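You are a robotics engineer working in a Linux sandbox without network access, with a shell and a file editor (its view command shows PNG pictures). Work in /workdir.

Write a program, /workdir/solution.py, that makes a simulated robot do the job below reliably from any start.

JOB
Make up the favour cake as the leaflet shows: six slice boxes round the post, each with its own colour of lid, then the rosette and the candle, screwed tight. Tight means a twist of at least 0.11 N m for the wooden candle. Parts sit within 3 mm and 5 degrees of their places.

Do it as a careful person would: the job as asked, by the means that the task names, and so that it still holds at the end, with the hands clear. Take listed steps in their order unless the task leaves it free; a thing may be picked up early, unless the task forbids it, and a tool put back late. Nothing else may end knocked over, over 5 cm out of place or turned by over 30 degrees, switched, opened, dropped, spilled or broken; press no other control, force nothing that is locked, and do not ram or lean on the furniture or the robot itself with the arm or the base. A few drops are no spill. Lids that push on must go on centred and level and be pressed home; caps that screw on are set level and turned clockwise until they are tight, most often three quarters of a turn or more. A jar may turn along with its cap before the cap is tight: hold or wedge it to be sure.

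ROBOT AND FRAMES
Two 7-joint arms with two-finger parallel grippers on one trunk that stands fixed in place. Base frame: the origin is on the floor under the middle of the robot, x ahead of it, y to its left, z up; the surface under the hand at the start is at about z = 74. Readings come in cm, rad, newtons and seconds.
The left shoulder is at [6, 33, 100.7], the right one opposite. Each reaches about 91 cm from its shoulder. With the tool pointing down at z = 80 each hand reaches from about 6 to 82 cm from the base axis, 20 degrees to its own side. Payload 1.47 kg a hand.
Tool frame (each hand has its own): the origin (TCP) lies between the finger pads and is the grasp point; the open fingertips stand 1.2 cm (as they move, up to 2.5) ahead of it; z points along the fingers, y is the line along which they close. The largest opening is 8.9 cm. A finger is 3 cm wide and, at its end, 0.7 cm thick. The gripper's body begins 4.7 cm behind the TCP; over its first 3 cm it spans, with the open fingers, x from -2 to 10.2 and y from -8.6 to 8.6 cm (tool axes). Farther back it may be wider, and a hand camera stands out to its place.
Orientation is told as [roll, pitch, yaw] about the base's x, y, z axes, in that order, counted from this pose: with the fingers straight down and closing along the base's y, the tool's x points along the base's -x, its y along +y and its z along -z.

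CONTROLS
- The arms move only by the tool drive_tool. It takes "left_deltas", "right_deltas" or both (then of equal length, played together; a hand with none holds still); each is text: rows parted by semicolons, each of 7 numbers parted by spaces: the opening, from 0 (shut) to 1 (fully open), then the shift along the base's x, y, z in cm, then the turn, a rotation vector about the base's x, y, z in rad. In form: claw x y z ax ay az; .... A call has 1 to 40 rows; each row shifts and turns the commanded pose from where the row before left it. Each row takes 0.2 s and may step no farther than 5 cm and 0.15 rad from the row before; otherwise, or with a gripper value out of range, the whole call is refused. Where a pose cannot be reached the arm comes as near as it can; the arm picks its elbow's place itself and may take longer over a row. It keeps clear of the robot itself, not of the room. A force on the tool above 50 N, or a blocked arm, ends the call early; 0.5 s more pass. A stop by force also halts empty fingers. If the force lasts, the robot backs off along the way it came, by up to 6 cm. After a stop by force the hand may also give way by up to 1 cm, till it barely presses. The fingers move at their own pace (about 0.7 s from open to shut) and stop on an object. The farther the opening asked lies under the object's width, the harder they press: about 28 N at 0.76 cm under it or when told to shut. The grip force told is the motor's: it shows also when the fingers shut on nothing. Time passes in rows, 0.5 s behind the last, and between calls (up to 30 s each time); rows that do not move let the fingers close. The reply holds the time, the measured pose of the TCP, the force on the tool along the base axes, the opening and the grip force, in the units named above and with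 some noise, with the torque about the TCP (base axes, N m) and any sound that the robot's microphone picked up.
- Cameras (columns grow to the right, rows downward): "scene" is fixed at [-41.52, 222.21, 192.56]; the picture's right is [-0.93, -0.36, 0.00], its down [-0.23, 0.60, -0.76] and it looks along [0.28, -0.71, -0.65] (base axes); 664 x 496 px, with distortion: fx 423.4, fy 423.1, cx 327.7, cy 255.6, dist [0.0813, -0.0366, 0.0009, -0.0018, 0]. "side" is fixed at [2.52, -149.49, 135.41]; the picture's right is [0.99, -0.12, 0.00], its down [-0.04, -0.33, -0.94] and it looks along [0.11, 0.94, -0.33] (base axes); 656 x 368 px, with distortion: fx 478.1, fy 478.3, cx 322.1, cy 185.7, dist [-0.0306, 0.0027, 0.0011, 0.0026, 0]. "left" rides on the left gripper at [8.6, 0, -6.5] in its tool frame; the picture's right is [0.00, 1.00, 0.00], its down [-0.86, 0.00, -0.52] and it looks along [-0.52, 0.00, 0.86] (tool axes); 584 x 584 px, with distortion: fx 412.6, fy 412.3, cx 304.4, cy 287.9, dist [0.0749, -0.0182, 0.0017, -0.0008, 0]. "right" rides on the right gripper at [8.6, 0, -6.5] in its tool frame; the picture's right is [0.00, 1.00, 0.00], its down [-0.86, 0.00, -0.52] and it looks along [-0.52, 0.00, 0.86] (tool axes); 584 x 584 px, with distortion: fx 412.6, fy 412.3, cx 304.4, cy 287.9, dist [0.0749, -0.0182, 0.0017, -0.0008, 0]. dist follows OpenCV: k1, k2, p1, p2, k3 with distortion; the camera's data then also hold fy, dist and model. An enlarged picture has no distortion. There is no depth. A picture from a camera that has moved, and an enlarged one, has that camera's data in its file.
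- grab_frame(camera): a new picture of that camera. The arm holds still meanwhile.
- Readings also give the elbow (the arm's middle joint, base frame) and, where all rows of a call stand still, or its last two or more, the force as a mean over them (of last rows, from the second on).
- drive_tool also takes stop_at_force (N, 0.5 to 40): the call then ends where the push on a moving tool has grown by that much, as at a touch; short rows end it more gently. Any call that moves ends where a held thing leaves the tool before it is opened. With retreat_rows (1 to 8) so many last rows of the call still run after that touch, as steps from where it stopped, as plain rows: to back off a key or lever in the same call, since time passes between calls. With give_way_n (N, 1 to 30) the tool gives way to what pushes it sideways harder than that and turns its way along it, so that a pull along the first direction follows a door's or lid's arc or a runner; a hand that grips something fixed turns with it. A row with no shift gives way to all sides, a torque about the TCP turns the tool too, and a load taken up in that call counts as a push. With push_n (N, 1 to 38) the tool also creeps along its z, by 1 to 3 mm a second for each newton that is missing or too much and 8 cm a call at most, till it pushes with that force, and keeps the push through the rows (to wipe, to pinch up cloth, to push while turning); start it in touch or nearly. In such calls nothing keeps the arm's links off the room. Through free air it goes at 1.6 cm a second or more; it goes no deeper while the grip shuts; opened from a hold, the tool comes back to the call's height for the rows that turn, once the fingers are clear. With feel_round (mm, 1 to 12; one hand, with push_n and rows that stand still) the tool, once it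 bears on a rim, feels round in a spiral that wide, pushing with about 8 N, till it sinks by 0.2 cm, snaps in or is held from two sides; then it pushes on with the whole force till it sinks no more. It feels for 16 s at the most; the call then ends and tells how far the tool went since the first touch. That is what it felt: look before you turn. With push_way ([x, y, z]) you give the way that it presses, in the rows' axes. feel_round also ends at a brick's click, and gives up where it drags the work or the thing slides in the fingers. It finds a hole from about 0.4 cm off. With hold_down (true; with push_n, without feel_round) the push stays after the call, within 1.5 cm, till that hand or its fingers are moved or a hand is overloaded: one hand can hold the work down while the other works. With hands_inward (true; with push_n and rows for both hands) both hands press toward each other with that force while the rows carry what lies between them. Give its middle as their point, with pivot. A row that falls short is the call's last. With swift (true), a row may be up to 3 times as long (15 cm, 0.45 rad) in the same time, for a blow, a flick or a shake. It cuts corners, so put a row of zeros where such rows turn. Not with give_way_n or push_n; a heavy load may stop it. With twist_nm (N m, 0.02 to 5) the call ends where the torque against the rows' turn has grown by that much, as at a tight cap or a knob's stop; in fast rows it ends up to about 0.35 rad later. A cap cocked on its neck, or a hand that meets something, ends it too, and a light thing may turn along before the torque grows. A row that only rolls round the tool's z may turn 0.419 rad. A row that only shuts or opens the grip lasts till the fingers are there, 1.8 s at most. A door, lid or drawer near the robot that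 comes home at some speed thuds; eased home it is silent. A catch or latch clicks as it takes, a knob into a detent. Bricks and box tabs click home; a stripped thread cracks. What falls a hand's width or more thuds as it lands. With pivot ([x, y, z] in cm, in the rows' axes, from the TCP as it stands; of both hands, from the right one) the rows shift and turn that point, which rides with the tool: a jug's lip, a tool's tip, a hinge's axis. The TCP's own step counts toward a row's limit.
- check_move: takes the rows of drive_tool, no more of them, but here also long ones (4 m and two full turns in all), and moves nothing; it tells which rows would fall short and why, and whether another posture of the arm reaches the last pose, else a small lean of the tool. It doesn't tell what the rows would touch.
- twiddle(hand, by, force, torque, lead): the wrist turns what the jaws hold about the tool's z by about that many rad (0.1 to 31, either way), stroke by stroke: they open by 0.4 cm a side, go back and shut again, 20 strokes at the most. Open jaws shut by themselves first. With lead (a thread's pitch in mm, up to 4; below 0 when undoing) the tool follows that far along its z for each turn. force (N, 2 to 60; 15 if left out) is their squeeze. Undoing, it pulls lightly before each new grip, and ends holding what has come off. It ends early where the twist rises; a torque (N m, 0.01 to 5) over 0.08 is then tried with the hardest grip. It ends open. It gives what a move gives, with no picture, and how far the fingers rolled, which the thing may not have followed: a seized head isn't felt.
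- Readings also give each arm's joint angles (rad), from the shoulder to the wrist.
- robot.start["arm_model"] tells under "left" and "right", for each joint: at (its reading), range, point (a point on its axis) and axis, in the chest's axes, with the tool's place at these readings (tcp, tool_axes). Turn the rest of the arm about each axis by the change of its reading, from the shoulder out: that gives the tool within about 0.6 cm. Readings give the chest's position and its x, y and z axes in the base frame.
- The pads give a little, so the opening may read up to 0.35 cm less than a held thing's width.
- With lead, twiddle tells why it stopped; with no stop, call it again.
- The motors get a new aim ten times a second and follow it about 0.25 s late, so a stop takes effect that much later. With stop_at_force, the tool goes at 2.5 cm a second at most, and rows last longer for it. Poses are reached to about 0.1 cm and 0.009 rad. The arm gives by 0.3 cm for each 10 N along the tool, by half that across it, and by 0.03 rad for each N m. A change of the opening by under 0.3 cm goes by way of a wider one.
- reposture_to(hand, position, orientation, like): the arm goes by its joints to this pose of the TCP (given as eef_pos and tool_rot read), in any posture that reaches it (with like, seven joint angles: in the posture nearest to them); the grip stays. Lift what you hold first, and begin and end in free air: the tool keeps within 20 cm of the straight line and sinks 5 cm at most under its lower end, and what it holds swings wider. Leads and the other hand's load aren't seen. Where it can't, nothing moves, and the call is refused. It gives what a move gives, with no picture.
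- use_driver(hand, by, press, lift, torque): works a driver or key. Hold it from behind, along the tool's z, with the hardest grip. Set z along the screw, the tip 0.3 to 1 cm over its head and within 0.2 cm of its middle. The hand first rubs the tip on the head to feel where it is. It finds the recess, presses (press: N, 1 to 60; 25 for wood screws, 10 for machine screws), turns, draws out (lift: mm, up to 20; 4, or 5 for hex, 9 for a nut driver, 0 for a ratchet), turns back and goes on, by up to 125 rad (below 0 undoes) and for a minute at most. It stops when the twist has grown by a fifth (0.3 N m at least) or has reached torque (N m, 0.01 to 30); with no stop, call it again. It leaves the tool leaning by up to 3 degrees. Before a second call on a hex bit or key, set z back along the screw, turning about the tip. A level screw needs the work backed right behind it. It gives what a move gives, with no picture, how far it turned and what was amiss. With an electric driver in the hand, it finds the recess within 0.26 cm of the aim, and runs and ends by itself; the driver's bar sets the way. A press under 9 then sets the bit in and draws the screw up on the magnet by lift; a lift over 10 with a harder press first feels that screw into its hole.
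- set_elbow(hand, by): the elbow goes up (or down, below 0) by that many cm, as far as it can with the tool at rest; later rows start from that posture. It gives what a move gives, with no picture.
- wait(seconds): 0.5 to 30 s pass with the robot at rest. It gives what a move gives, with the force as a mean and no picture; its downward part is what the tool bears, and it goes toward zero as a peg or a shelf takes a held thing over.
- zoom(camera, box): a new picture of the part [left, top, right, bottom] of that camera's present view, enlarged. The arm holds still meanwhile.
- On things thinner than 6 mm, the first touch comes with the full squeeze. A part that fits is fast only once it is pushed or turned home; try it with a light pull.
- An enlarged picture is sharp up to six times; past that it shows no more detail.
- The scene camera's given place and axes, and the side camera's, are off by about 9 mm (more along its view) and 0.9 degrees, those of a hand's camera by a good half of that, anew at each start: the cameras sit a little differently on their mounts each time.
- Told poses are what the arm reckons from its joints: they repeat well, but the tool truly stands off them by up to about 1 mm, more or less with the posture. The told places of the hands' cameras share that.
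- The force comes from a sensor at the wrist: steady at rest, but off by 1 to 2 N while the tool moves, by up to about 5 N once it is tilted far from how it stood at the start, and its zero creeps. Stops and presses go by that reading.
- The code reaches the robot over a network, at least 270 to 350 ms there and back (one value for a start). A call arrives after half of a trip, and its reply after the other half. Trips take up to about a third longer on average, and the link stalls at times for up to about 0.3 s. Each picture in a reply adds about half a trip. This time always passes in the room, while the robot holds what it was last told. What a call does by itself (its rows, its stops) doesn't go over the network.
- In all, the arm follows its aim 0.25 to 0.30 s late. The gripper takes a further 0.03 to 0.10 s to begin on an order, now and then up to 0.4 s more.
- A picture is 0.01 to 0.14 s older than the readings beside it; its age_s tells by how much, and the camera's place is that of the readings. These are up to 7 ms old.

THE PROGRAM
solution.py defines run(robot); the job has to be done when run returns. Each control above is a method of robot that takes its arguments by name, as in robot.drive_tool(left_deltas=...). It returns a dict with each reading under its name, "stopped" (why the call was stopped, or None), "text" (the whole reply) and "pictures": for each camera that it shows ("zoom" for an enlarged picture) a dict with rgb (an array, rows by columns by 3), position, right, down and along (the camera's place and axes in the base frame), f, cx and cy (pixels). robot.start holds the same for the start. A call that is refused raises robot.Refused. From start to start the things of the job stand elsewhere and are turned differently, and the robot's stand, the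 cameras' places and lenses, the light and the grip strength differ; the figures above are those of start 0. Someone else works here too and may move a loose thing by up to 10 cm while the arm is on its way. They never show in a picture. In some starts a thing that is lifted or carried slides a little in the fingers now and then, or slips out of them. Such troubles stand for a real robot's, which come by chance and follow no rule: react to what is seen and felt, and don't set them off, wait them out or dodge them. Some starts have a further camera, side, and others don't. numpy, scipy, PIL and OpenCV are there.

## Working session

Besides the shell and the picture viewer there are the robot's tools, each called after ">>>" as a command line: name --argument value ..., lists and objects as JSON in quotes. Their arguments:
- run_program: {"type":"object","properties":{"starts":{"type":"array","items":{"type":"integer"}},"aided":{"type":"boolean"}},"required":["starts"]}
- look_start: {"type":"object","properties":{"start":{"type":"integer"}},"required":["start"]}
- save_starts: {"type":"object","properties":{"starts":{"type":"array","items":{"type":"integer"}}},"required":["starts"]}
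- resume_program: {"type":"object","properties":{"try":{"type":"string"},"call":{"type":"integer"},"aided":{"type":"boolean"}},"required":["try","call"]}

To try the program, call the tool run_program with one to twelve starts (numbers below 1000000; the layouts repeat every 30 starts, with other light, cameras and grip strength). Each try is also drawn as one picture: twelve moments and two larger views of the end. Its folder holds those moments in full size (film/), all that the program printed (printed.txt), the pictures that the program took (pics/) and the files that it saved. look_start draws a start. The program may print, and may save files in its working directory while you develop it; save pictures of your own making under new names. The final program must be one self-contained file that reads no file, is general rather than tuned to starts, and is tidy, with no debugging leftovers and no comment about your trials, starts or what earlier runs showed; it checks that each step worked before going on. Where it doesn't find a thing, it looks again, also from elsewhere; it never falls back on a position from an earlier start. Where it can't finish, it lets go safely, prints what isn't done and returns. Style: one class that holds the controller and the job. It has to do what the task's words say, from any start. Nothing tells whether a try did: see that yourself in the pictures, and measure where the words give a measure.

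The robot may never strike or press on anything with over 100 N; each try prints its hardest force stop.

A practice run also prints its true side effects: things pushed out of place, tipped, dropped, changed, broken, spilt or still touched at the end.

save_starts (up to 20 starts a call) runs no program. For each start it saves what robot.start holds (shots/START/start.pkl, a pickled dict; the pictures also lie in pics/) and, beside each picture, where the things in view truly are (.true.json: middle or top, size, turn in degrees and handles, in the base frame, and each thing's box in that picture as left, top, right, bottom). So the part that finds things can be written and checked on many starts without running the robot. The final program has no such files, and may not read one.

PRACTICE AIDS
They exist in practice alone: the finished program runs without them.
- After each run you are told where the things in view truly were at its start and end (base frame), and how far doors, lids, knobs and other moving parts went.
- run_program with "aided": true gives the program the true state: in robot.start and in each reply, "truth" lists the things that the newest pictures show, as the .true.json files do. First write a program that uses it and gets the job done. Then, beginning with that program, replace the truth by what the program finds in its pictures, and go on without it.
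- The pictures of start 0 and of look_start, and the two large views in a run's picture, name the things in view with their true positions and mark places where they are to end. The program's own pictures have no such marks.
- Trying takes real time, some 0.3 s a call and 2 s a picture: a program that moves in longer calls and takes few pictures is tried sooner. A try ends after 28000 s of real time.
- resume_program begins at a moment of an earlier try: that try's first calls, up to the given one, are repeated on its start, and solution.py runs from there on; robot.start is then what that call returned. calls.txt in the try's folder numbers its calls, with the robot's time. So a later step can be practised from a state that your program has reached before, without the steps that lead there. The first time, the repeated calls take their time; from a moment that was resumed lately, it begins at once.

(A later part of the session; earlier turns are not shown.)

>>> run_program --starts '[72,73,74,75,76,77,78,79,80,81,82,83]' --aided false

```text
start 72: the program ran to its end; ended at 869 s after 338 calls; force stops 0; side effects: none; picture: runs/036_start72/film.png
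truly, at the start (base frame, cm): cake board middle [46.6, 0.3, 78.0], turned -93.0 degrees; pink slice box middle [65.5, -28.7, 76.2], turned -177.0 degrees; pink slice lid middle [60.2, 37.0, 75.6], turned 85.0 degrees; cream slice box middle [77.3, -40.2, 76.2], turned 109.0 degrees; cream slice lid middle [72.5, 39.9, 75.6], turned -170.0 degrees; brown slice box middle [60.6, 20.1, 76.2], turned 2.0 degrees; brown slice lid middle [81.3, 24.4, 75.6], turned 7.0 degrees; pink slice box middle [40.2, -17.4, 76.2], turned 115.0 degrees; pink slice lid middle [67.5, -52.3, 75.6], turned 6.0 degrees; cream slice box middle [68.1, -11.4, 76.2], turned -71.0 degrees; cream slice lid middle [53.1, -27.7, 75.6], turned -56.0 degrees; brown slice box middle [42.0, 35.1, 76.2], turned 35.0 degrees; brown slice lid middle [45.0, 21.9, 75.6], turned -89.0 degrees; gold rosette middle [66.6, 0.3, 74.7], turned 80.0 degrees; wooden candle middle [60.2, 5.1, 77.3], turned -168.0 degrees
truly, at the end (base frame, cm): cake board middle [47.1, 0.9, 78.0], turned -97.0 degrees; pink slice box middle [47.8, 5.6, 77.0], turned 82.0 degrees; pink slice lid middle [46.5, -3.8, 79.8], turned -97.0 degrees; cream slice box middle [43.4, 3.8, 77.0], turned 143.0 degrees; cream slice lid middle [43.4, 3.8, 79.8], turned 143.0 degrees; brown slice box middle [51.5, 2.6, 77.0], turned 23.0 degrees; brown slice lid middle [42.7, -0.9, 79.8], turned -158.0 degrees; pink slice box middle [46.5, -3.8, 77.0], turned -98.0 degrees; pink slice lid middle [47.8, 5.6, 79.8], turned 82.0 degrees; cream slice box middle [50.9, -2.0, 77.0], turned -38.0 degrees; cream slice lid middle [50.9, -2.0, 79.8], turned -38.0 degrees; brown slice box middle [42.7, -0.9, 77.0], turned -157.0 degrees; brown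 slice lid middle [51.5, 2.6, 79.8], turned 23.0 degrees; gold rosette middle [47.1, 0.9, 80.4], turned 84.0 degrees; wooden candle middle [47.1, 0.9, 84.4], turned 173.0 degrees; number ten box middle [50.5, -88.5, 76.5], turned -82.0 degrees
The cake is made up.

start 73: the program ran to its end; ended at 897 s after 382 calls; force stops 0; side effects: none; picture: runs/036_start73/film.png
truly, at the start (base frame, cm): cake board middle [62.0, -1.7, 78.0], turned -91.0 degrees; pink slice box middle [63.0, -33.2, 76.2], turned 159.0 degrees; pink slice lid middle [66.0, 21.8, 75.6], turned 12.0 degrees; cream slice box middle [74.7, -31.8, 76.2], turned 9.0 degrees; cream slice lid middle [55.2, 27.5, 75.6], turned -1.0 degrees; brown slice box middle [76.1, 31.3, 76.2], turned -1.0 degrees; brown slice lid middle [74.5, 43.4, 75.6], turned -119.0 degrees; pink slice box middle [40.8, -13.2, 76.2], turned 43.0 degrees; pink slice lid middle [80.8, -47.8, 75.6], turned 7.0 degrees; cream slice box middle [74.8, -17.6, 76.2], turned -167.0 degrees; cream slice lid middle [62.8, -20.7, 75.6], turned -176.0 degrees; brown slice box middle [57.9, 47.1, 76.2], turned 18.0 degrees; brown slice lid middle [43.7, 7.3, 75.6], turned -164.0 degrees; gold rosette middle [77.9, 14.3, 74.7], turned -121.0 degrees; wooden candle middle [77.8, -7.8, 77.3], turned -136.0 degrees
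truly, at the end (base frame, cm): cake board middle [62.2, -1.7, 78.0], turned -91.0 degrees; pink slice box middle [62.4, 3.1, 77.0], turned 89.0 degrees; pink slice lid middle [62.2, -6.5, 79.8], turned -91.0 degrees; cream slice box middle [58.2, 0.8, 77.0], turned 149.0 degrees; cream slice lid middle [58.2, 0.8, 79.8], turned 149.0 degrees; brown slice box middle [58.1, -4.0, 77.0], turned -151.0 degrees; brown slice lid middle [58.1, -4.0, 79.8], turned -151.0 degrees; pink slice box middle [62.2, -6.5, 77.0], turned -91.0 degrees; pink slice lid middle [62.4, 3.2, 79.8], turned 89.0 degrees; cream slice box middle [66.3, -4.1, 77.0], turned -31.0 degrees; cream slice lid middle [66.4, -4.1, 79.8], turned -31.0 degrees; brown slice box middle [66.4, 0.6, 77.0], turned 29.0 degrees; brown slice lid middle [66.4, 0.6, 79.8], turned 29.0 degrees; gold rosette middle [62.2, -1.7, 80.4], turned -118.0 degrees; wooden candle middle [62.2, -1.7, 84.4], turned -152.0 degrees; number ten box middle [55.5, -83.5, 76.5], turned -82.0 degrees
The lid has slipped out of the fingers.
The cake is made up.

start 74: the program ran to its end; ended at 850 s after 341 calls; force stops 0; side effects: none; picture: runs/036_start74/film.png
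truly, at the start (base frame, cm): cake board middle [56.8, -6.6, 78.0], turned -89.0 degrees; pink slice box middle [79.0, -36.4, 76.2], turned -13.0 degrees; pink slice lid middle [64.0, 14.5, 75.6], turned 7.0 degrees; cream slice box middle [50.0, -51.2, 76.2], turned -43.0 degrees; cream slice lid middle [50.1, 30.6, 75.6], turned -71.0 degrees; brown slice box middle [68.6, 26.8, 76.2], turned 106.0 degrees; brown slice lid middle [55.1, 44.1, 75.6], turned -98.0 degrees; pink slice box middle [37.0, -13.2, 76.2], turned -29.0 degrees; pink slice lid middle [68.4, -52.4, 75.6], turned 136.0 degrees; cream slice box middle [68.2, -26.5, 76.2], turned -8.0 degrees; cream slice lid middle [61.9, -38.4, 75.6], turned 170.0 degrees; brown slice box middle [33.7, 26.6, 76.2], turned -74.0 degrees; brown slice lid middle [40.9, 0.8, 75.6], turned 0.0 degrees; gold rosette middle [54.2, 10.0, 74.7], turned -59.0 degrees; wooden candle middle [72.2, -14.1, 77.3], turned -69.0 degrees
truly, at the end (base frame, cm): cake board middle [56.9, -6.7, 78.0], turned -91.0 degrees; pink slice box middle [57.1, -1.9, 77.0], turned 89.0 degrees; pink slice lid middle [56.8, -11.4, 79.8], turned -91.0 degrees; cream slice box middle [52.8, -4.2, 77.0], turned 148.0 degrees; cream slice lid middle [52.9, -4.2, 79.8], turned 148.0 degrees; brown slice box middle [61.1, -4.4, 77.0], turned 29.0 degrees; brown slice lid middle [52.8, -8.9, 79.8], turned -151.0 degrees; pink slice box middle [56.8, -11.4, 77.0], turned -91.0 degrees; pink slice lid middle [57.1, -1.9, 79.8], turned 89.0 degrees; cream slice box middle [60.9, -9.1, 77.0], turned -31.0 degrees; cream slice lid middle [61.0, -9.0, 79.8], turned -31.0 degrees; brown slice box middle [52.8, -8.9, 77.0], turned -151.0 degrees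; brown slice lid middle [61.1, -4.4, 79.8], turned 29.0 degrees; gold rosette middle [56.9, -6.7, 80.4], turned -60.0 degrees; wooden candle middle [56.9, -6.7, 84.4], turned -83.0 degrees; number ten box middle [50.5, -88.5, 76.5], turned -82.0 degrees
The cake is made up.

start 75: the program ran to its end; ended at 846 s after 348 calls; force stops 0; side effects: none; picture: runs/036_start75/film.png
truly, at the start (base frame, cm): cake board middle [60.8, 2.1, 78.0], turned -90.0 degrees; pink slice box middle [72.5, -30.4, 76.2], turned -85.0 degrees; pink slice lid middle [73.2, 22.6, 75.6], turned -3.0 degrees; cream slice box middle [52.3, -35.8, 76.2], turned 106.0 degrees; cream slice lid middle [45.0, 33.5, 75.6], turned -142.0 degrees; brown slice box middle [73.9, 36.7, 76.2], turned 179.0 degrees; brown slice lid middle [68.9, 55.5, 75.6], turned -2.0 degrees; pink slice box middle [53.5, -14.3, 76.2], turned 3.0 degrees; pink slice lid middle [77.4, -45.3, 75.6], turned 80.0 degrees; cream slice box middle [68.7, -15.6, 76.2], turned -2.0 degrees; cream slice lid middle [48.7, -25.1, 75.6], turned 79.0 degrees; brown slice box middle [54.7, 50.6, 76.2], turned -118.0 degrees; brown slice lid middle [42.8, 9.5, 75.6], turned 152.0 degrees; gold rosette middle [58.7, 25.1, 74.7], turned 91.0 degrees; wooden candle middle [75.6, -9.1, 77.3], turned 171.0 degrees
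truly, at the end (base frame, cm): cake board middle [61.0, 2.3, 78.0], turned -91.0 degrees; pink slice box middle [61.1, 7.1, 77.0], turned 89.0 degrees; pink slice lid middle [60.9, -2.4, 79.8], turned -91.0 degrees; cream slice box middle [56.9, 4.8, 77.0], turned 148.0 degrees; cream slice lid middle [57.0, 4.8, 79.8], turned 148.0 degrees; brown slice box middle [65.2, 4.6, 77.0], turned 29.0 degrees; brown slice lid middle [56.8, 0.0, 79.8], turned -152.0 degrees; pink slice box middle [60.9, -2.4, 77.0], turned -91.0 degrees; pink slice lid middle [61.2, 7.1, 79.8], turned 88.0 degrees; cream slice box middle [65.1, -0.1, 77.0], turned -31.0 degrees; cream slice lid middle [65.0, -0.1, 79.8], turned -31.0 degrees; brown slice box middle [56.8, 0.0, 77.0], turned -152.0 degrees; brown slice lid middle [65.3, 4.5, 79.8], turned 29.0 degrees; gold rosette middle [60.9, 2.3, 80.4], turned 90.0 degrees; wooden candle middle [61.0, 2.3, 84.4], turned 153.0 degrees; number ten box middle [55.5, -78.5, 76.5], turned -82.0 degrees
The cake is made up.

start 76: the program ran to its end; ended at 825 s after 336 calls; force stops 0; side effects: none; picture: runs/036_start76/film.png
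truly, at the start (base frame, cm): cake board middle [54.6, -7.0, 78.0], turned -91.0 degrees; pink slice box middle [64.8, -36.4, 76.2], turned -78.0 degrees; pink slice lid middle [49.6, 9.2, 75.6], turned -56.0 degrees; cream slice box middle [43.4, -44.2, 76.2], turned 15.0 degrees; cream slice lid middle [37.7, 14.1, 75.6], turned -90.0 degrees; brown slice box middle [56.6, 21.1, 76.2], turned 89.0 degrees; brown slice lid middle [61.0, 37.1, 75.6], turned 2.0 degrees; pink slice box middle [31.5, -20.5, 76.2], turned -83.0 degrees; pink slice lid middle [63.1, -50.8, 75.6], turned 171.0 degrees; cream slice box middle [67.2, -26.4, 76.2], turned 92.0 degrees; cream slice lid middle [42.1, -27.7, 75.6], turned 177.0 degrees; brown slice box middle [38.1, 37.6, 76.2], turned -76.0 degrees; brown slice lid middle [73.8, 26.8, 75.6], turned -158.0 degrees; gold rosette middle [61.7, 10.2, 74.7], turned -118.0 degrees; wooden candle middle [74.3, -41.5, 77.3], turned -154.0 degrees
truly, at the end (base frame, cm): cake board middle [54.3, -6.9, 78.0], turned -96.0 degrees; pink slice box middle [54.8, -2.1, 77.0], turned 84.0 degrees; pink slice lid middle [53.9, -11.6, 79.8], turned -96.0 degrees; cream slice box middle [50.5, -4.1, 77.0], turned 144.0 degrees; cream slice lid middle [58.2, -9.6, 79.8], turned -36.0 degrees; brown slice box middle [58.7, -5.0, 77.0], turned 24.0 degrees; brown slice lid middle [58.7, -5.0, 79.8], turned 24.0 degrees; pink slice box middle [53.9, -11.6, 77.0], turned -96.0 degrees; pink slice lid middle [54.8, -2.1, 79.8], turned 84.0 degrees; cream slice box middle [58.2, -9.6, 77.0], turned -36.0 degrees; cream slice lid middle [50.5, -4.0, 79.8], turned 144.0 degrees; brown slice box middle [50.0, -8.9, 77.0], turned -156.0 degrees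; brown slice lid middle [50.0, -8.9, 79.8], turned -156.0 degrees; gold rosette middle [54.3, -6.9, 80.4], turned -124.0 degrees; wooden candle middle [54.3, -6.9, 84.4], turned -171.0 degrees; number twelve box middle [59.5, -88.5, 76.5], turned 172.0 degrees
The cake is made up.

start 77: the program ran to its end; ended at 857 s after 351 calls; force stops 0; side effects: none; picture: runs/036_start77/film.png
truly, at the start (base frame, cm): cake board middle [57.4, -5.7, 78.0], turned -89.0 degrees; pink slice box middle [73.2, -34.8, 76.2], turned -95.0 degrees; pink slice lid middle [63.8, 10.6, 75.6], turned 3.0 degrees; cream slice box middle [48.0, -49.5, 76.2], turned -2.0 degrees; cream slice lid middle [49.4, 23.2, 75.6], turned 150.0 degrees; brown slice box middle [65.0, 23.6, 76.2], turned -108.0 degrees; brown slice lid middle [76.5, 43.2, 75.6], turned 41.0 degrees; pink slice box middle [50.6, -22.4, 76.2], turned -12.0 degrees; pink slice lid middle [62.7, -39.3, 75.6], turned -178.0 degrees; cream slice box middle [64.6, -23.1, 76.2], turned 97.0 degrees; cream slice lid middle [50.0, -34.7, 75.6], turned 143.0 degrees; brown slice box middle [34.8, 25.3, 76.2], turned 17.0 degrees; brown slice lid middle [39.9, 10.2, 75.6], turned -16.0 degrees; gold rosette middle [72.0, 14.7, 74.7], turned -91.0 degrees; wooden candle middle [74.0, -7.2, 77.3], turned 52.0 degrees
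truly, at the end (base frame, cm): cake board middle [57.4, -5.6, 78.0], turned -92.0 degrees; pink slice box middle [57.6, -0.9, 77.0], turned 88.0 degrees; pink slice lid middle [57.6, -0.9, 79.8], turned 88.0 degrees; cream slice box middle [53.4, -3.1, 77.0], turned 148.0 degrees; cream slice lid middle [53.4, -3.1, 79.8], turned 148.0 degrees; brown slice box middle [53.2, -7.9, 77.0], turned -152.0 degrees; brown slice lid middle [53.2, -7.9, 79.8], turned -152.0 degrees; pink slice box middle [57.2, -10.3, 77.0], turned -92.0 degrees; pink slice lid middle [57.3, -10.3, 79.8], turned -92.0 degrees; cream slice box middle [61.4, -8.1, 77.0], turned -32.0 degrees; cream slice lid middle [61.4, -8.1, 79.8], turned -32.0 degrees; brown slice box middle [61.6, -3.4, 77.0], turned 28.0 degrees; brown slice lid middle [61.6, -3.4, 79.8], turned 28.0 degrees; gold rosette middle [57.3, -5.7, 80.4], turned -90.0 degrees; wooden candle middle [57.4, -5.6, 84.4], turned 34.0 degrees; number ten box middle [50.5, -88.5, 76.5], turned -82.0 degrees
The cake is made up.

start 78: the program ran to its end; ended at 860 s after 347 calls; force stops 0; side effects: none; picture: runs/036_start78/film.png
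truly, at the start (base frame, cm): cake board middle [53.1, 8.5, 78.0], turned -81.0 degrees; pink slice box middle [66.4, -23.2, 76.2], turned 9.0 degrees; pink slice lid middle [65.6, 26.2, 75.6], turned -9.0 degrees; cream slice box middle [37.7, -36.8, 76.2], turned -48.0 degrees; cream slice lid middle [67.9, 52.8, 75.6], turned 80.0 degrees; brown slice box middle [63.5, 37.7, 76.2], turned -174.0 degrees; brown slice lid middle [38.9, 26.1, 75.6], turned -3.0 degrees; pink slice box middle [42.0, -14.2, 76.2], turned 13.0 degrees; pink slice lid middle [63.8, -40.9, 75.6], turned 143.0 degrees; cream slice box middle [78.1, -24.4, 76.2], turned 172.0 degrees; cream slice lid middle [54.2, -19.7, 75.6], turned -17.0 degrees; brown slice box middle [84.2, 37.7, 76.2], turned -80.0 degrees; brown slice lid middle [55.3, 54.3, 75.6], turned -93.0 degrees; gold rosette middle [74.5, 24.5, 74.7], turned -90.0 degrees; wooden candle middle [65.1, -9.3, 77.3], turned 177.0 degrees
truly, at the end (base frame, cm): cake board middle [53.2, 8.6, 78.0], turned -82.0 degrees; pink slice box middle [52.5, 13.3, 77.0], turned 98.0 degrees; pink slice lid middle [53.8, 3.9, 79.8], turned -82.0 degrees; cream slice box middle [57.6, 6.9, 77.0], turned -22.0 degrees; cream slice lid middle [48.9, 10.4, 79.8], turned 158.0 degrees; brown slice box middle [57.0, 11.6, 77.0], turned 38.0 degrees; brown slice lid middle [57.0, 11.6, 79.8], turned 38.0 degrees; pink slice box middle [53.9, 3.9, 77.0], turned -82.0 degrees; pink slice lid middle [52.5, 13.4, 79.8], turned 98.0 degrees; cream slice box middle [48.8, 10.4, 77.0], turned 158.0 degrees; cream slice lid middle [57.6, 6.9, 79.8], turned -22.0 degrees; brown slice box middle [49.5, 5.6, 77.0], turned -142.0 degrees; brown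 slice lid middle [49.5, 5.6, 79.8], turned -142.0 degrees; gold rosette middle [53.3, 8.5, 80.4], turned -80.0 degrees; wooden candle middle [53.2, 8.6, 84.4], turned 172.0 degrees; number ten box middle [50.5, -73.5, 76.5], turned -82.0 degrees
The cake is made up.

start 79: the program ran to its end; ended at 870 s after 355 calls; force stops 0; side effects: none; picture: runs/036_start79/film.png
truly, at the start (base frame, cm): cake board middle [54.3, -4.8, 78.0], turned 89.0 degrees; pink slice box middle [67.3, -39.2, 76.2], turned -121.0 degrees; pink slice lid middle [68.3, 16.2, 75.6], turned 3.0 degrees; cream slice box middle [51.5, -55.1, 76.2], turned -163.0 degrees; cream slice lid middle [37.7, 13.3, 75.6], turned -112.0 degrees; brown slice box middle [70.9, -3.4, 76.2], turned -19.0 degrees; brown slice lid middle [79.1, 42.4, 75.6], turned 62.0 degrees; pink slice box middle [40.9, -20.6, 76.2], turned -104.0 degrees; pink slice lid middle [67.6, -51.6, 75.6], turned 180.0 degrees; cream slice box middle [58.6, -22.3, 76.2], turned -120.0 degrees; cream slice lid middle [33.6, -32.1, 75.6], turned -6.0 degrees; brown slice box middle [49.5, 30.1, 76.2], turned 84.0 degrees; brown slice lid middle [64.6, 28.1, 75.6], turned 28.0 degrees; gold rosette middle [90.3, 23.8, 74.7], turned -43.0 degrees; wooden candle middle [43.5, -38.9, 77.3], turned 146.0 degrees
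truly, at the end (base frame, cm): cake board middle [53.9, -4.7, 78.0], turned 86.0 degrees; pink slice box middle [54.3, 0.1, 77.0], turned 86.0 degrees; pink slice lid middle [53.6, -9.5, 79.8], turned -94.0 degrees; cream slice box middle [50.0, -2.1, 77.0], turned 146.0 degrees; cream slice lid middle [50.0, -2.1, 79.8], turned 146.0 degrees; brown slice box middle [49.7, -6.8, 77.0], turned -154.0 degrees; brown slice lid middle [49.8, -6.9, 79.8], turned -154.0 degrees; pink slice box middle [53.6, -9.4, 77.0], turned -94.0 degrees; pink slice lid middle [54.3, 0.0, 79.8], turned 86.0 degrees; cream slice box middle [57.9, -7.3, 77.0], turned -34.0 degrees; cream slice lid middle [58.0, -7.3, 79.8], turned -34.0 degrees; brown slice box middle [58.2, -2.6, 77.0], turned 26.0 degrees; brown slice lid middle [58.2, -2.6, 79.8], turned 26.0 degrees; gold rosette middle [54.0, -4.8, 80.4], turned -61.0 degrees; wooden candle middle [53.9, -4.7, 84.4], turned 129.0 degrees; number twelve box middle [59.5, -88.5, 76.5], turned 172.0 degrees
The cake is made up.

start 80: the program ran to its end; ended at 902 s after 390 calls; force stops 0; side effects: none; picture: runs/036_start80/film.png
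truly, at the start (base frame, cm): cake board middle [65.9, 4.8, 78.0], turned -74.0 degrees; pink slice box middle [89.0, -28.0, 76.2], turned 173.0 degrees; pink slice lid middle [87.1, 40.2, 75.6], turned 168.0 degrees; cream slice box middle [51.8, -39.1, 76.2], turned -66.0 degrees; cream slice lid middle [60.2, 33.4, 75.6], turned 66.0 degrees; brown slice box middle [75.0, 29.8, 76.2], turned -146.0 degrees; brown slice lid middle [59.5, 46.9, 75.6], turned -132.0 degrees; pink slice box middle [61.6, -13.4, 76.2], turned 2.0 degrees; pink slice lid middle [74.2, -30.1, 75.6], turned -96.0 degrees; cream slice box middle [75.2, -17.1, 76.2], turned 178.0 degrees; cream slice lid middle [61.3, -27.6, 75.6], turned 178.0 degrees; brown slice box middle [40.4, 16.3, 76.2], turned 1.0 degrees; brown slice lid middle [74.1, 48.1, 75.6], turned -12.0 degrees; gold rosette middle [83.8, 16.4, 74.7], turned -84.0 degrees; wooden candle middle [81.9, 6.4, 77.3], turned 111.0 degrees
truly, at the end (base frame, cm): cake board middle [66.2, 5.0, 78.0], turned -72.0 degrees; pink slice box middle [64.8, 9.5, 77.0], turned 108.0 degrees; pink slice lid middle [64.8, 9.5, 79.8], turned 107.0 degrees; cream slice box middle [70.8, 4.0, 77.0], turned -12.0 degrees; cream slice lid middle [70.9, 4.0, 79.8], turned -12.0 degrees; brown slice box middle [63.0, 1.6, 77.0], turned -132.0 degrees; brown slice lid middle [69.4, 8.5, 79.8], turned 48.0 degrees; pink slice box middle [67.6, 0.5, 77.0], turned -73.0 degrees; pink slice lid middle [67.6, 0.5, 79.8], turned -73.0 degrees; cream slice box middle [61.6, 6.1, 77.0], turned 168.0 degrees; cream slice lid middle [61.6, 6.1, 79.8], turned 168.0 degrees; brown slice box middle [69.4, 8.5, 77.0], turned 48.0 degrees; brown slice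 lid middle [63.1, 1.5, 79.8], turned -132.0 degrees; gold rosette middle [66.2, 5.0, 80.4], turned -70.0 degrees; wooden candle middle [66.2, 5.0, 84.4], turned 128.0 degrees; number ten box middle [60.5, -78.5, 76.5], turned -82.0 degrees
The lid has slipped out of the fingers.
The cake is made up.

start 81: the program ran to its end; ended at 839 s after 345 calls; force stops 0; side effects: none; picture: runs/036_start81/film.png
truly, at the start (base frame, cm): cake board middle [62.0, -4.7, 78.0], turned -94.0 degrees; pink slice box middle [77.7, -36.1, 76.2], turned 128.0 degrees; pink slice lid middle [66.1, 10.7, 75.6], turned 94.0 degrees; cream slice box middle [55.6, -49.2, 76.2], turned -143.0 degrees; cream slice lid middle [62.5, 23.6, 75.6], turned 76.0 degrees; brown slice box middle [84.0, 23.0, 76.2], turned -47.0 degrees; brown slice lid middle [31.5, 27.3, 75.6], turned 22.0 degrees; pink slice box middle [39.9, -17.5, 76.2], turned -35.0 degrees; pink slice lid middle [70.9, -55.1, 75.6], turned 131.0 degrees; cream slice box middle [70.7, -21.7, 76.2], turned -6.0 degrees; cream slice lid middle [53.1, -26.3, 75.6], turned -154.0 degrees; brown slice box middle [54.5, 42.3, 76.2], turned -140.0 degrees; brown slice lid middle [46.7, 14.0, 75.6], turned -17.0 degrees; gold rosette middle [68.6, 33.6, 74.7], turned 140.0 degrees; wooden candle middle [63.9, -24.7, 77.3], turned 33.0 degrees
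truly, at the end (base frame, cm): cake board middle [62.0, -4.6, 78.0], turned -95.0 degrees; pink slice box middle [62.5, 0.2, 77.0], turned 85.0 degrees; pink slice lid middle [62.6, 0.1, 79.8], turned 85.0 degrees; cream slice box middle [58.2, -1.9, 77.0], turned 145.0 degrees; cream slice lid middle [58.2, -1.9, 79.8], turned 145.0 degrees; brown slice box middle [57.8, -6.6, 77.0], turned -155.0 degrees; brown slice lid middle [57.8, -6.7, 79.8], turned -155.0 degrees; pink slice box middle [61.7, -9.3, 77.0], turned -95.0 degrees; pink slice lid middle [61.7, -9.3, 79.8], turned -95.0 degrees; cream slice box middle [66.0, -7.3, 77.0], turned -35.0 degrees; cream slice lid middle [66.0, -7.3, 79.8], turned -35.0 degrees; brown slice box middle [66.4, -2.6, 77.0], turned 25.0 degrees; brown slice lid middle [66.4, -2.6, 79.8], turned 25.0 degrees; gold rosette middle [62.1, -4.6, 80.4], turned 147.0 degrees; wooden candle middle [62.0, -4.6, 84.4], turned 14.0 degrees; number ten box middle [50.5, -88.5, 76.5], turned -82.0 degrees
The cake is made up.

start 82: the program ran to its end; ended at 801 s after 341 calls; force stops 0; side effects: none; picture: runs/036_start82/film.png
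truly, at the start (base frame, cm): cake board middle [62.8, -4.7, 78.0], turned -90.0 degrees; pink slice box middle [45.7, -9.6, 76.2], turned 6.0 degrees; pink slice lid middle [65.6, 10.9, 75.6], turned -2.0 degrees; cream slice box middle [47.8, -48.9, 76.2], turned -125.0 degrees; cream slice lid middle [54.7, 24.2, 75.6], turned 178.0 degrees; brown slice box middle [70.3, 22.9, 76.2], turned 178.0 degrees; brown slice lid middle [69.8, 36.4, 75.6], turned -121.0 degrees; pink slice box middle [70.8, -44.6, 76.2], turned -120.0 degrees; pink slice lid middle [81.3, -58.6, 75.6], turned 25.0 degrees; cream slice box middle [69.8, -19.4, 76.2], turned -95.0 degrees; cream slice lid middle [44.6, -29.2, 75.6], turned -37.0 degrees; brown slice box middle [46.1, 12.4, 76.2], turned 10.0 degrees; brown slice lid middle [82.7, 26.5, 75.6], turned 3.0 degrees; gold rosette middle [77.0, 9.0, 74.7], turned 13.0 degrees; wooden candle middle [68.3, -33.8, 77.3], turned -4.0 degrees
truly, at the end (base frame, cm): cake board middle [62.9, -4.6, 78.0], turned -91.0 degrees; pink slice box middle [62.9, -9.4, 77.0], turned -91.0 degrees; pink slice lid middle [62.9, -9.4, 79.8], turned -91.0 degrees; cream slice box middle [58.9, -2.2, 77.0], turned 149.0 degrees; cream slice lid middle [58.9, -2.2, 79.8], turned 149.0 degrees; brown slice box middle [58.8, -7.0, 77.0], turned -151.0 degrees; brown slice lid middle [67.1, -2.3, 79.8], turned 29.0 degrees; pink slice box middle [63.1, 0.2, 77.0], turned 89.0 degrees; pink slice lid middle [63.1, 0.1, 79.8], turned 89.0 degrees; cream slice box middle [67.1, -7.1, 77.0], turned -31.0 degrees; cream slice lid middle [67.1, -7.1, 79.8], turned -31.0 degrees; brown slice box middle [67.2, -2.3, 77.0], turned 29.0 degrees; brown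 slice lid middle [58.8, -7.0, 79.8], turned -151.0 degrees; gold rosette middle [62.9, -4.7, 80.4], turned 2.0 degrees; wooden candle middle [62.9, -4.6, 84.4], turned -16.0 degrees; number ten box middle [55.5, -88.5, 76.5], turned -82.0 degrees
The cake is made up.

start 83: the program ran to its end; ended at 925 s after 398 calls; force stops 0; side effects: none; picture: runs/036_start83/film.png
truly, at the start (base frame, cm): cake board middle [60.1, -10.5, 78.0], turned -86.0 degrees; pink slice box middle [45.9, -47.2, 76.2], turned 171.0 degrees; pink slice lid middle [68.5, 30.8, 75.6], turned 51.0 degrees; cream slice box middle [68.5, -61.6, 76.2], turned 84.0 degrees; cream slice lid middle [56.3, 21.1, 75.6], turned -160.0 degrees; brown slice box middle [85.4, 19.8, 76.2], turned 166.0 degrees; brown slice lid middle [53.2, 34.4, 75.6], turned 125.0 degrees; pink slice box middle [51.5, -35.1, 76.2], turned 175.0 degrees; pink slice lid middle [67.0, -42.8, 75.6], turned -122.0 degrees; cream slice box middle [75.1, -29.2, 76.2], turned -26.0 degrees; cream slice lid middle [82.1, -48.4, 75.6], turned 144.0 degrees; brown slice box middle [39.6, -1.5, 76.2], turned 84.0 degrees; brown slice lid middle [50.4, 6.5, 75.6], turned 178.0 degrees; gold rosette middle [76.2, 10.6, 74.7], turned -172.0 degrees; wooden candle middle [80.0, -1.7, 77.3], turned 138.0 degrees
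truly, at the end (base frame, cm): cake board middle [60.5, -10.5, 78.0], turned -87.0 degrees; pink slice box middle [60.3, -5.8, 77.0], turned 93.0 degrees; pink slice lid middle [60.3, -5.8, 79.8], turned 93.0 degrees; cream slice box middle [56.3, -8.4, 77.0], turned 153.0 degrees; cream slice lid middle [64.8, -12.6, 79.8], turned -27.0 degrees; brown slice box middle [56.5, -13.1, 77.0], turned -147.0 degrees; brown slice lid middle [56.6, -13.1, 79.8], turned -147.0 degrees; pink slice box middle [60.8, -15.2, 77.0], turned -87.0 degrees; pink slice lid middle [60.8, -15.2, 79.8], turned -87.0 degrees; cream slice box middle [64.8, -12.6, 77.0], turned -27.0 degrees; cream slice lid middle [56.3, -8.3, 79.8], turned 153.0 degrees; brown slice box middle [64.5, -7.9, 77.0], turned 33.0 degrees; brown slice lid middle [64.5, -7.9, 79.8], turned 33.0 degrees; gold rosette middle [60.6, -10.5, 80.4], turned -175.0 degrees; wooden candle middle [60.5, -10.5, 84.4], turned 124.0 degrees
The box has slipped out of the fingers.
The box has slipped out of the fingers.
The lid has slipped out of the fingers.
The lid has slipped out of the fingers.
The cake is made up.
```

```bash
cd /workdir && cat > dev/ends.py <<'E'
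import numpy as np
# true end states of run 036: board; then 12 slices in listed order (pink box, pink lid, cream box, cream lid, brown box, brown lid, twice); rosette; candle
R={72:"47.1 0.9 -97;47.8 5.6 82;46.5 -3.8 -97;43.4 3.8 143;43.4 3.8 143;51.5 2.6 23;42.7 -0.9 -158;46.5 -3.8 -98;47.8 5.6 82;50.9 -2.0 -38;50.9 -2.0 -38;42.7 -0.9 -157;51.5 2.6 23;47.1 0.9 0;47.1 0.9 0",
73:"62.2 -1.7 -91;62.4 3.1 89;62.2 -6.5 -91;58.2 0.8 149;58.2 0.8 149;58.1 -4.0 -151;58.1 -4.0 -151;62.2 -6.5 -91;62.4 3.2 89;66.3 -4.1 -31;66.4 -4.1 -31;66.4 0.6 29;66.4 0.6 29;62.2 -1.7 0;62.2 -1.7 0",
74:"56.9 -6.7 -91;57.1 -1.9 89;56.8 -11.4 -91;52.8 -4.2 148;52.9 -4.2 148;61.1 -4.4 29;52.8 -8.9 -151;56.8 -11.4 -91;57.1 -1.9 89;60.9 -9.1 -31;61.0 -9.0 -31;52.8 -8.9 -151;61.1 -4.4 29;56.9 -6.7 0;56.9 -6.7 0",
75:"61.0 2.3 -91;61.1 7.1 89;60.9 -2.4 -91;56.9 4.8 148;57.0 4.8 148;65.2 4.6 29;56.8 0.0 -152;60.9 -2.4 -91;61.2 7.1 88;65.1 -0.1 -31;65.0 -0.1 -31;56.8 0.0 -152;65.3 4.5 29;60.9 2.3 0;61.0 2.3 0",
76:"54.3 -6.9 -96;54.8 -2.1 84;53.9 -11.6 -96;50.5 -4.1 144;58.2 -9.6 -36;58.7 -5.0 24;58.7 -5.0 24;53.9 -11.6 -96;54.8 -2.1 84;58.2 -9.6 -36;50.5 -4.0 144;50.0 -8.9 -156;50.0 -8.9 -156;54.3 -6.9 0;54.3 -6.9 0",
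77:"57.4 -5.6 -92;57.6 -0.9 88;57.6 -0.9 88;53.4 -3.1 148;53.4 -3.1 148;53.2 -7.9 -152;53.2 -7.9 -152;57.2 -10.3 -92;57.3 -10.3 -92;61.4 -8.1 -32;61.4 -8.1 -32;61.6 -3.4 28;61.6 -3.4 28;57.3 -5.7 0;57.4 -5.6 0",
78:"53.2 8.6 -82;52.5 13.3 98;53.8 3.9 -82;57.6 6.9 -22;48.9 10.4 158;57.0 11.6 38;57.0 11.6 38;53.9 3.9 -82;52.5 13.4 98;48.8 10.4 158;57.6 6.9 -22;49.5 5.6 -142;49.5 5.6 -142;53.3 8.5 0;53.2 8.6 0",
79:"53.9 -4.7 86;54.3 0.1 86;53.6 -9.5 -94;50.0 -2.1 146;50.0 -2.1 146;49.7 -6.8 -154;49.8 -6.9 -154;53.6 -9.4 -94;54.3 0.0 86;57.9 -7.3 -34;58.0 -7.3 -34;58.2 -2.6 26;58.2 -2.6 26;54.0 -4.8 0;53.9 -4.7 0",
80:"66.2 5.0 -72;64.8 9.5 108;64.8 9.5 107;70.8 4.0 -12;70.9 4.0 -12;63.0 1.6 -132;69.4 8.5 48;67.6 0.5 -73;67.6 0.5 -73;61.6 6.1 168;61.6 6.1 168;69.4 8.5 48;63.1 1.5 -132;66.2 5.0 0;66.2 5.0 0",
81:"62.0 -4.6 -95;62.5 0.2 85;62.6 0.1 85;58.2 -1.9 145;58.2 -1.9 145;57.8 -6.6 -155;57.8 -6.7 -155;61.7 -9.3 -95;61.7 -9.3 -95;66.0 -7.3 -35;66.0 -7.3 -35;66.4 -2.6 25;66.4 -2.6 25;62.1 -4.6 0;62.0 -4.6 0",
82:"62.9 -4.6 -91;62.9 -9.4 -91;62.9 -9.4 -91;58.9 -2.2 149;58.9 -2.2 149;58.8 -7.0 -151;67.1 -2.3 29;63.1 0.2 89;63.1 0.1 89;67.1 -7.1 -31;67.1 -7.1 -31;67.2 -2.3 29;58.8 -7.0 -151;62.9 -4.7 0;62.9 -4.6 0",
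83:"60.5 -10.5 -87;60.3 -5.8 93;60.3 -5.8 93;56.3 -8.4 153;64.8 -12.6 -27;56.5 -13.1 -147;56.6 -13.1 -147;60.8 -15.2 -87;60.8 -15.2 -87;64.8 -12.6 -27;56.3 -8.3 153;64.5 -7.9 33;64.5 -7.9 33;60.6 -10.5 0;60.5 -10.5 0"}
for s,t in R.items():
    A=np.array([r.split() for r in t.split(';')],float); b=A[0]; P=A[1:13]
    k=np.round((P[:,2]-b[2])/60); a=np.radians(b[2]+60*k); k=k.astype(int)%6
    mm=10*np.hypot(*(P[:,:2]-b[:2]-4.75*np.c_[np.cos(a),np.sin(a)]).T); deg=abs((P[:,2]-np.degrees(a)+180)%360-180)
    col=np.array([0,0,1,1,2,2]*2); order=len(set((k-col)%3))==1; full=sorted(k[::2])==sorted(k[1::2])==list(range(6))
    print(s,'slices worst %.1f mm %.0f deg'%(mm.max(),deg.max()),'rosette/candle',(10*np.hypot(*(A[13:,:2]-b[:2]).T)).round(1),'colour order',order,'all pockets',full)
E
python dev/ends.py; md5sum solution.py runs/036_start83/solution.py; grep -n "open(\|pickle\|truth\|debug\|start [0-9]" solution.py; cat runs/036_start*/printed.txt | sort | uniq -c
```

```text
72 slices worst 1.6 mm 1 deg rosette/candle [0. 0.] colour order True all pockets True
73 slices worst 1.9 mm 0 deg rosette/candle [0. 0.] colour order True all pockets True
74 slices worst 1.5 mm 1 deg rosette/candle [0. 0.] colour order True all pockets True
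75 slices worst 1.8 mm 1 deg rosette/candle [1. 0.] colour order True all pockets True
76 slices worst 1.2 mm 0 deg rosette/candle [0. 0.] colour order True all pockets True
77 slices worst 0.8 mm 0 deg rosette/candle [1.4 0. ] colour order True all pockets True
78 slices worst 1.1 mm 0 deg rosette/candle [1.4 0. ] colour order True all pockets True
79 slices worst 2.1 mm 0 deg rosette/candle [1.4 0. ] colour order True all pockets True
80 slices worst 1.3 mm 1 deg rosette/candle [0. 0.] colour order True all pockets True
81 slices worst 1.9 mm 0 deg rosette/candle [1. 0.] colour order True all pockets True
82 slices worst 1.5 mm 0 deg rosette/candle [1. 0.] colour order True all pockets True
83 slices worst 0.9 mm 0 deg rosette/candle [1. 0.] colour order True all pockets True
53e283bbcbf416f4dcfb051f73c78f7e  solution.py
53e283bbcbf416f4dcfb051f73c78f7e  runs/036_start83/solution.py
      2 The box has slipped out of the fingers.
     12 The cake is made up.
      4 The lid has slipped out of the fingers.
```

View /workdir/runs/036_start83/film.png

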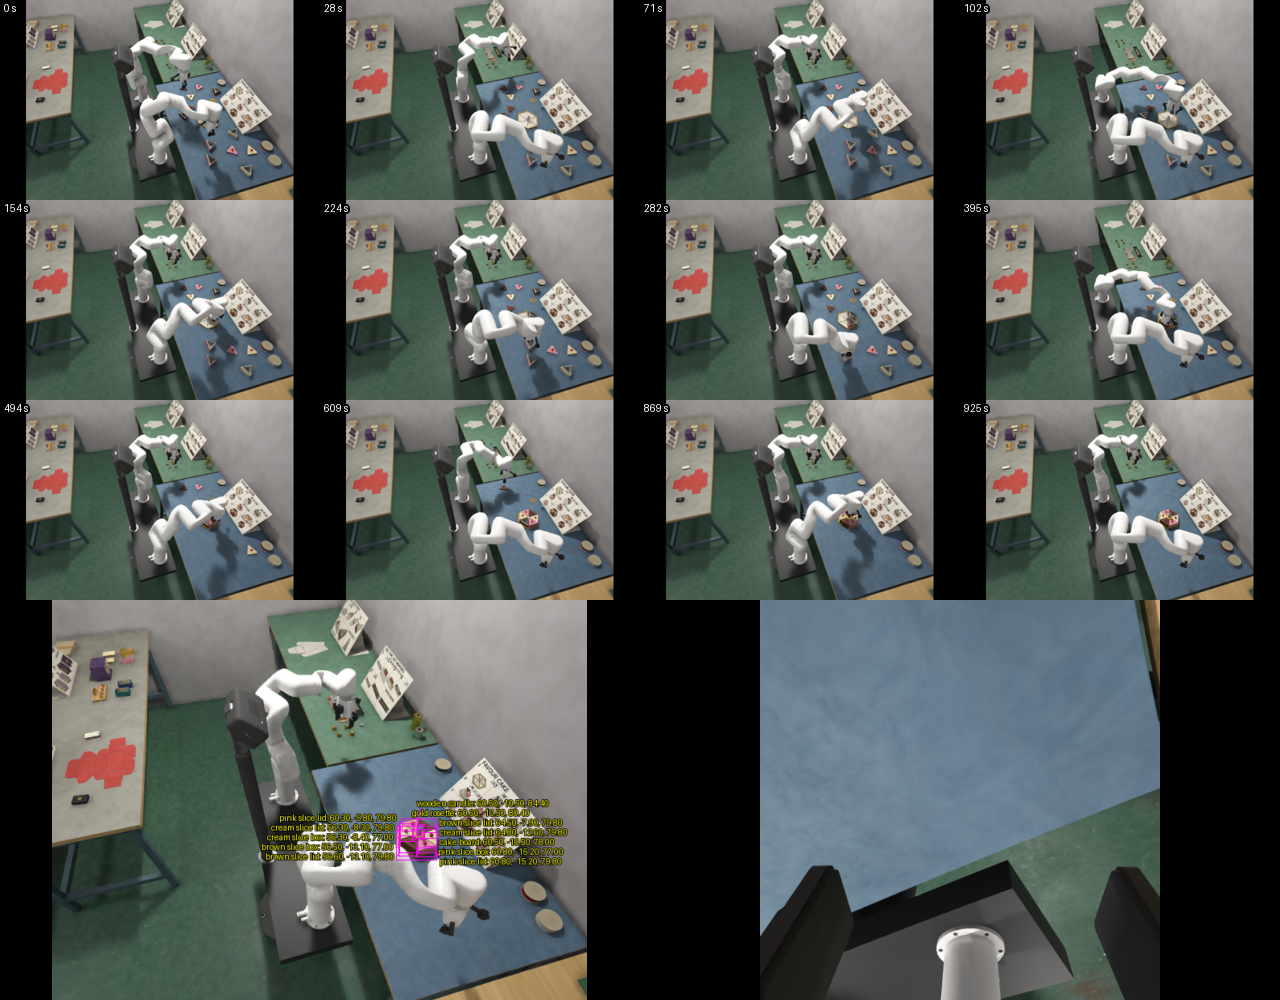

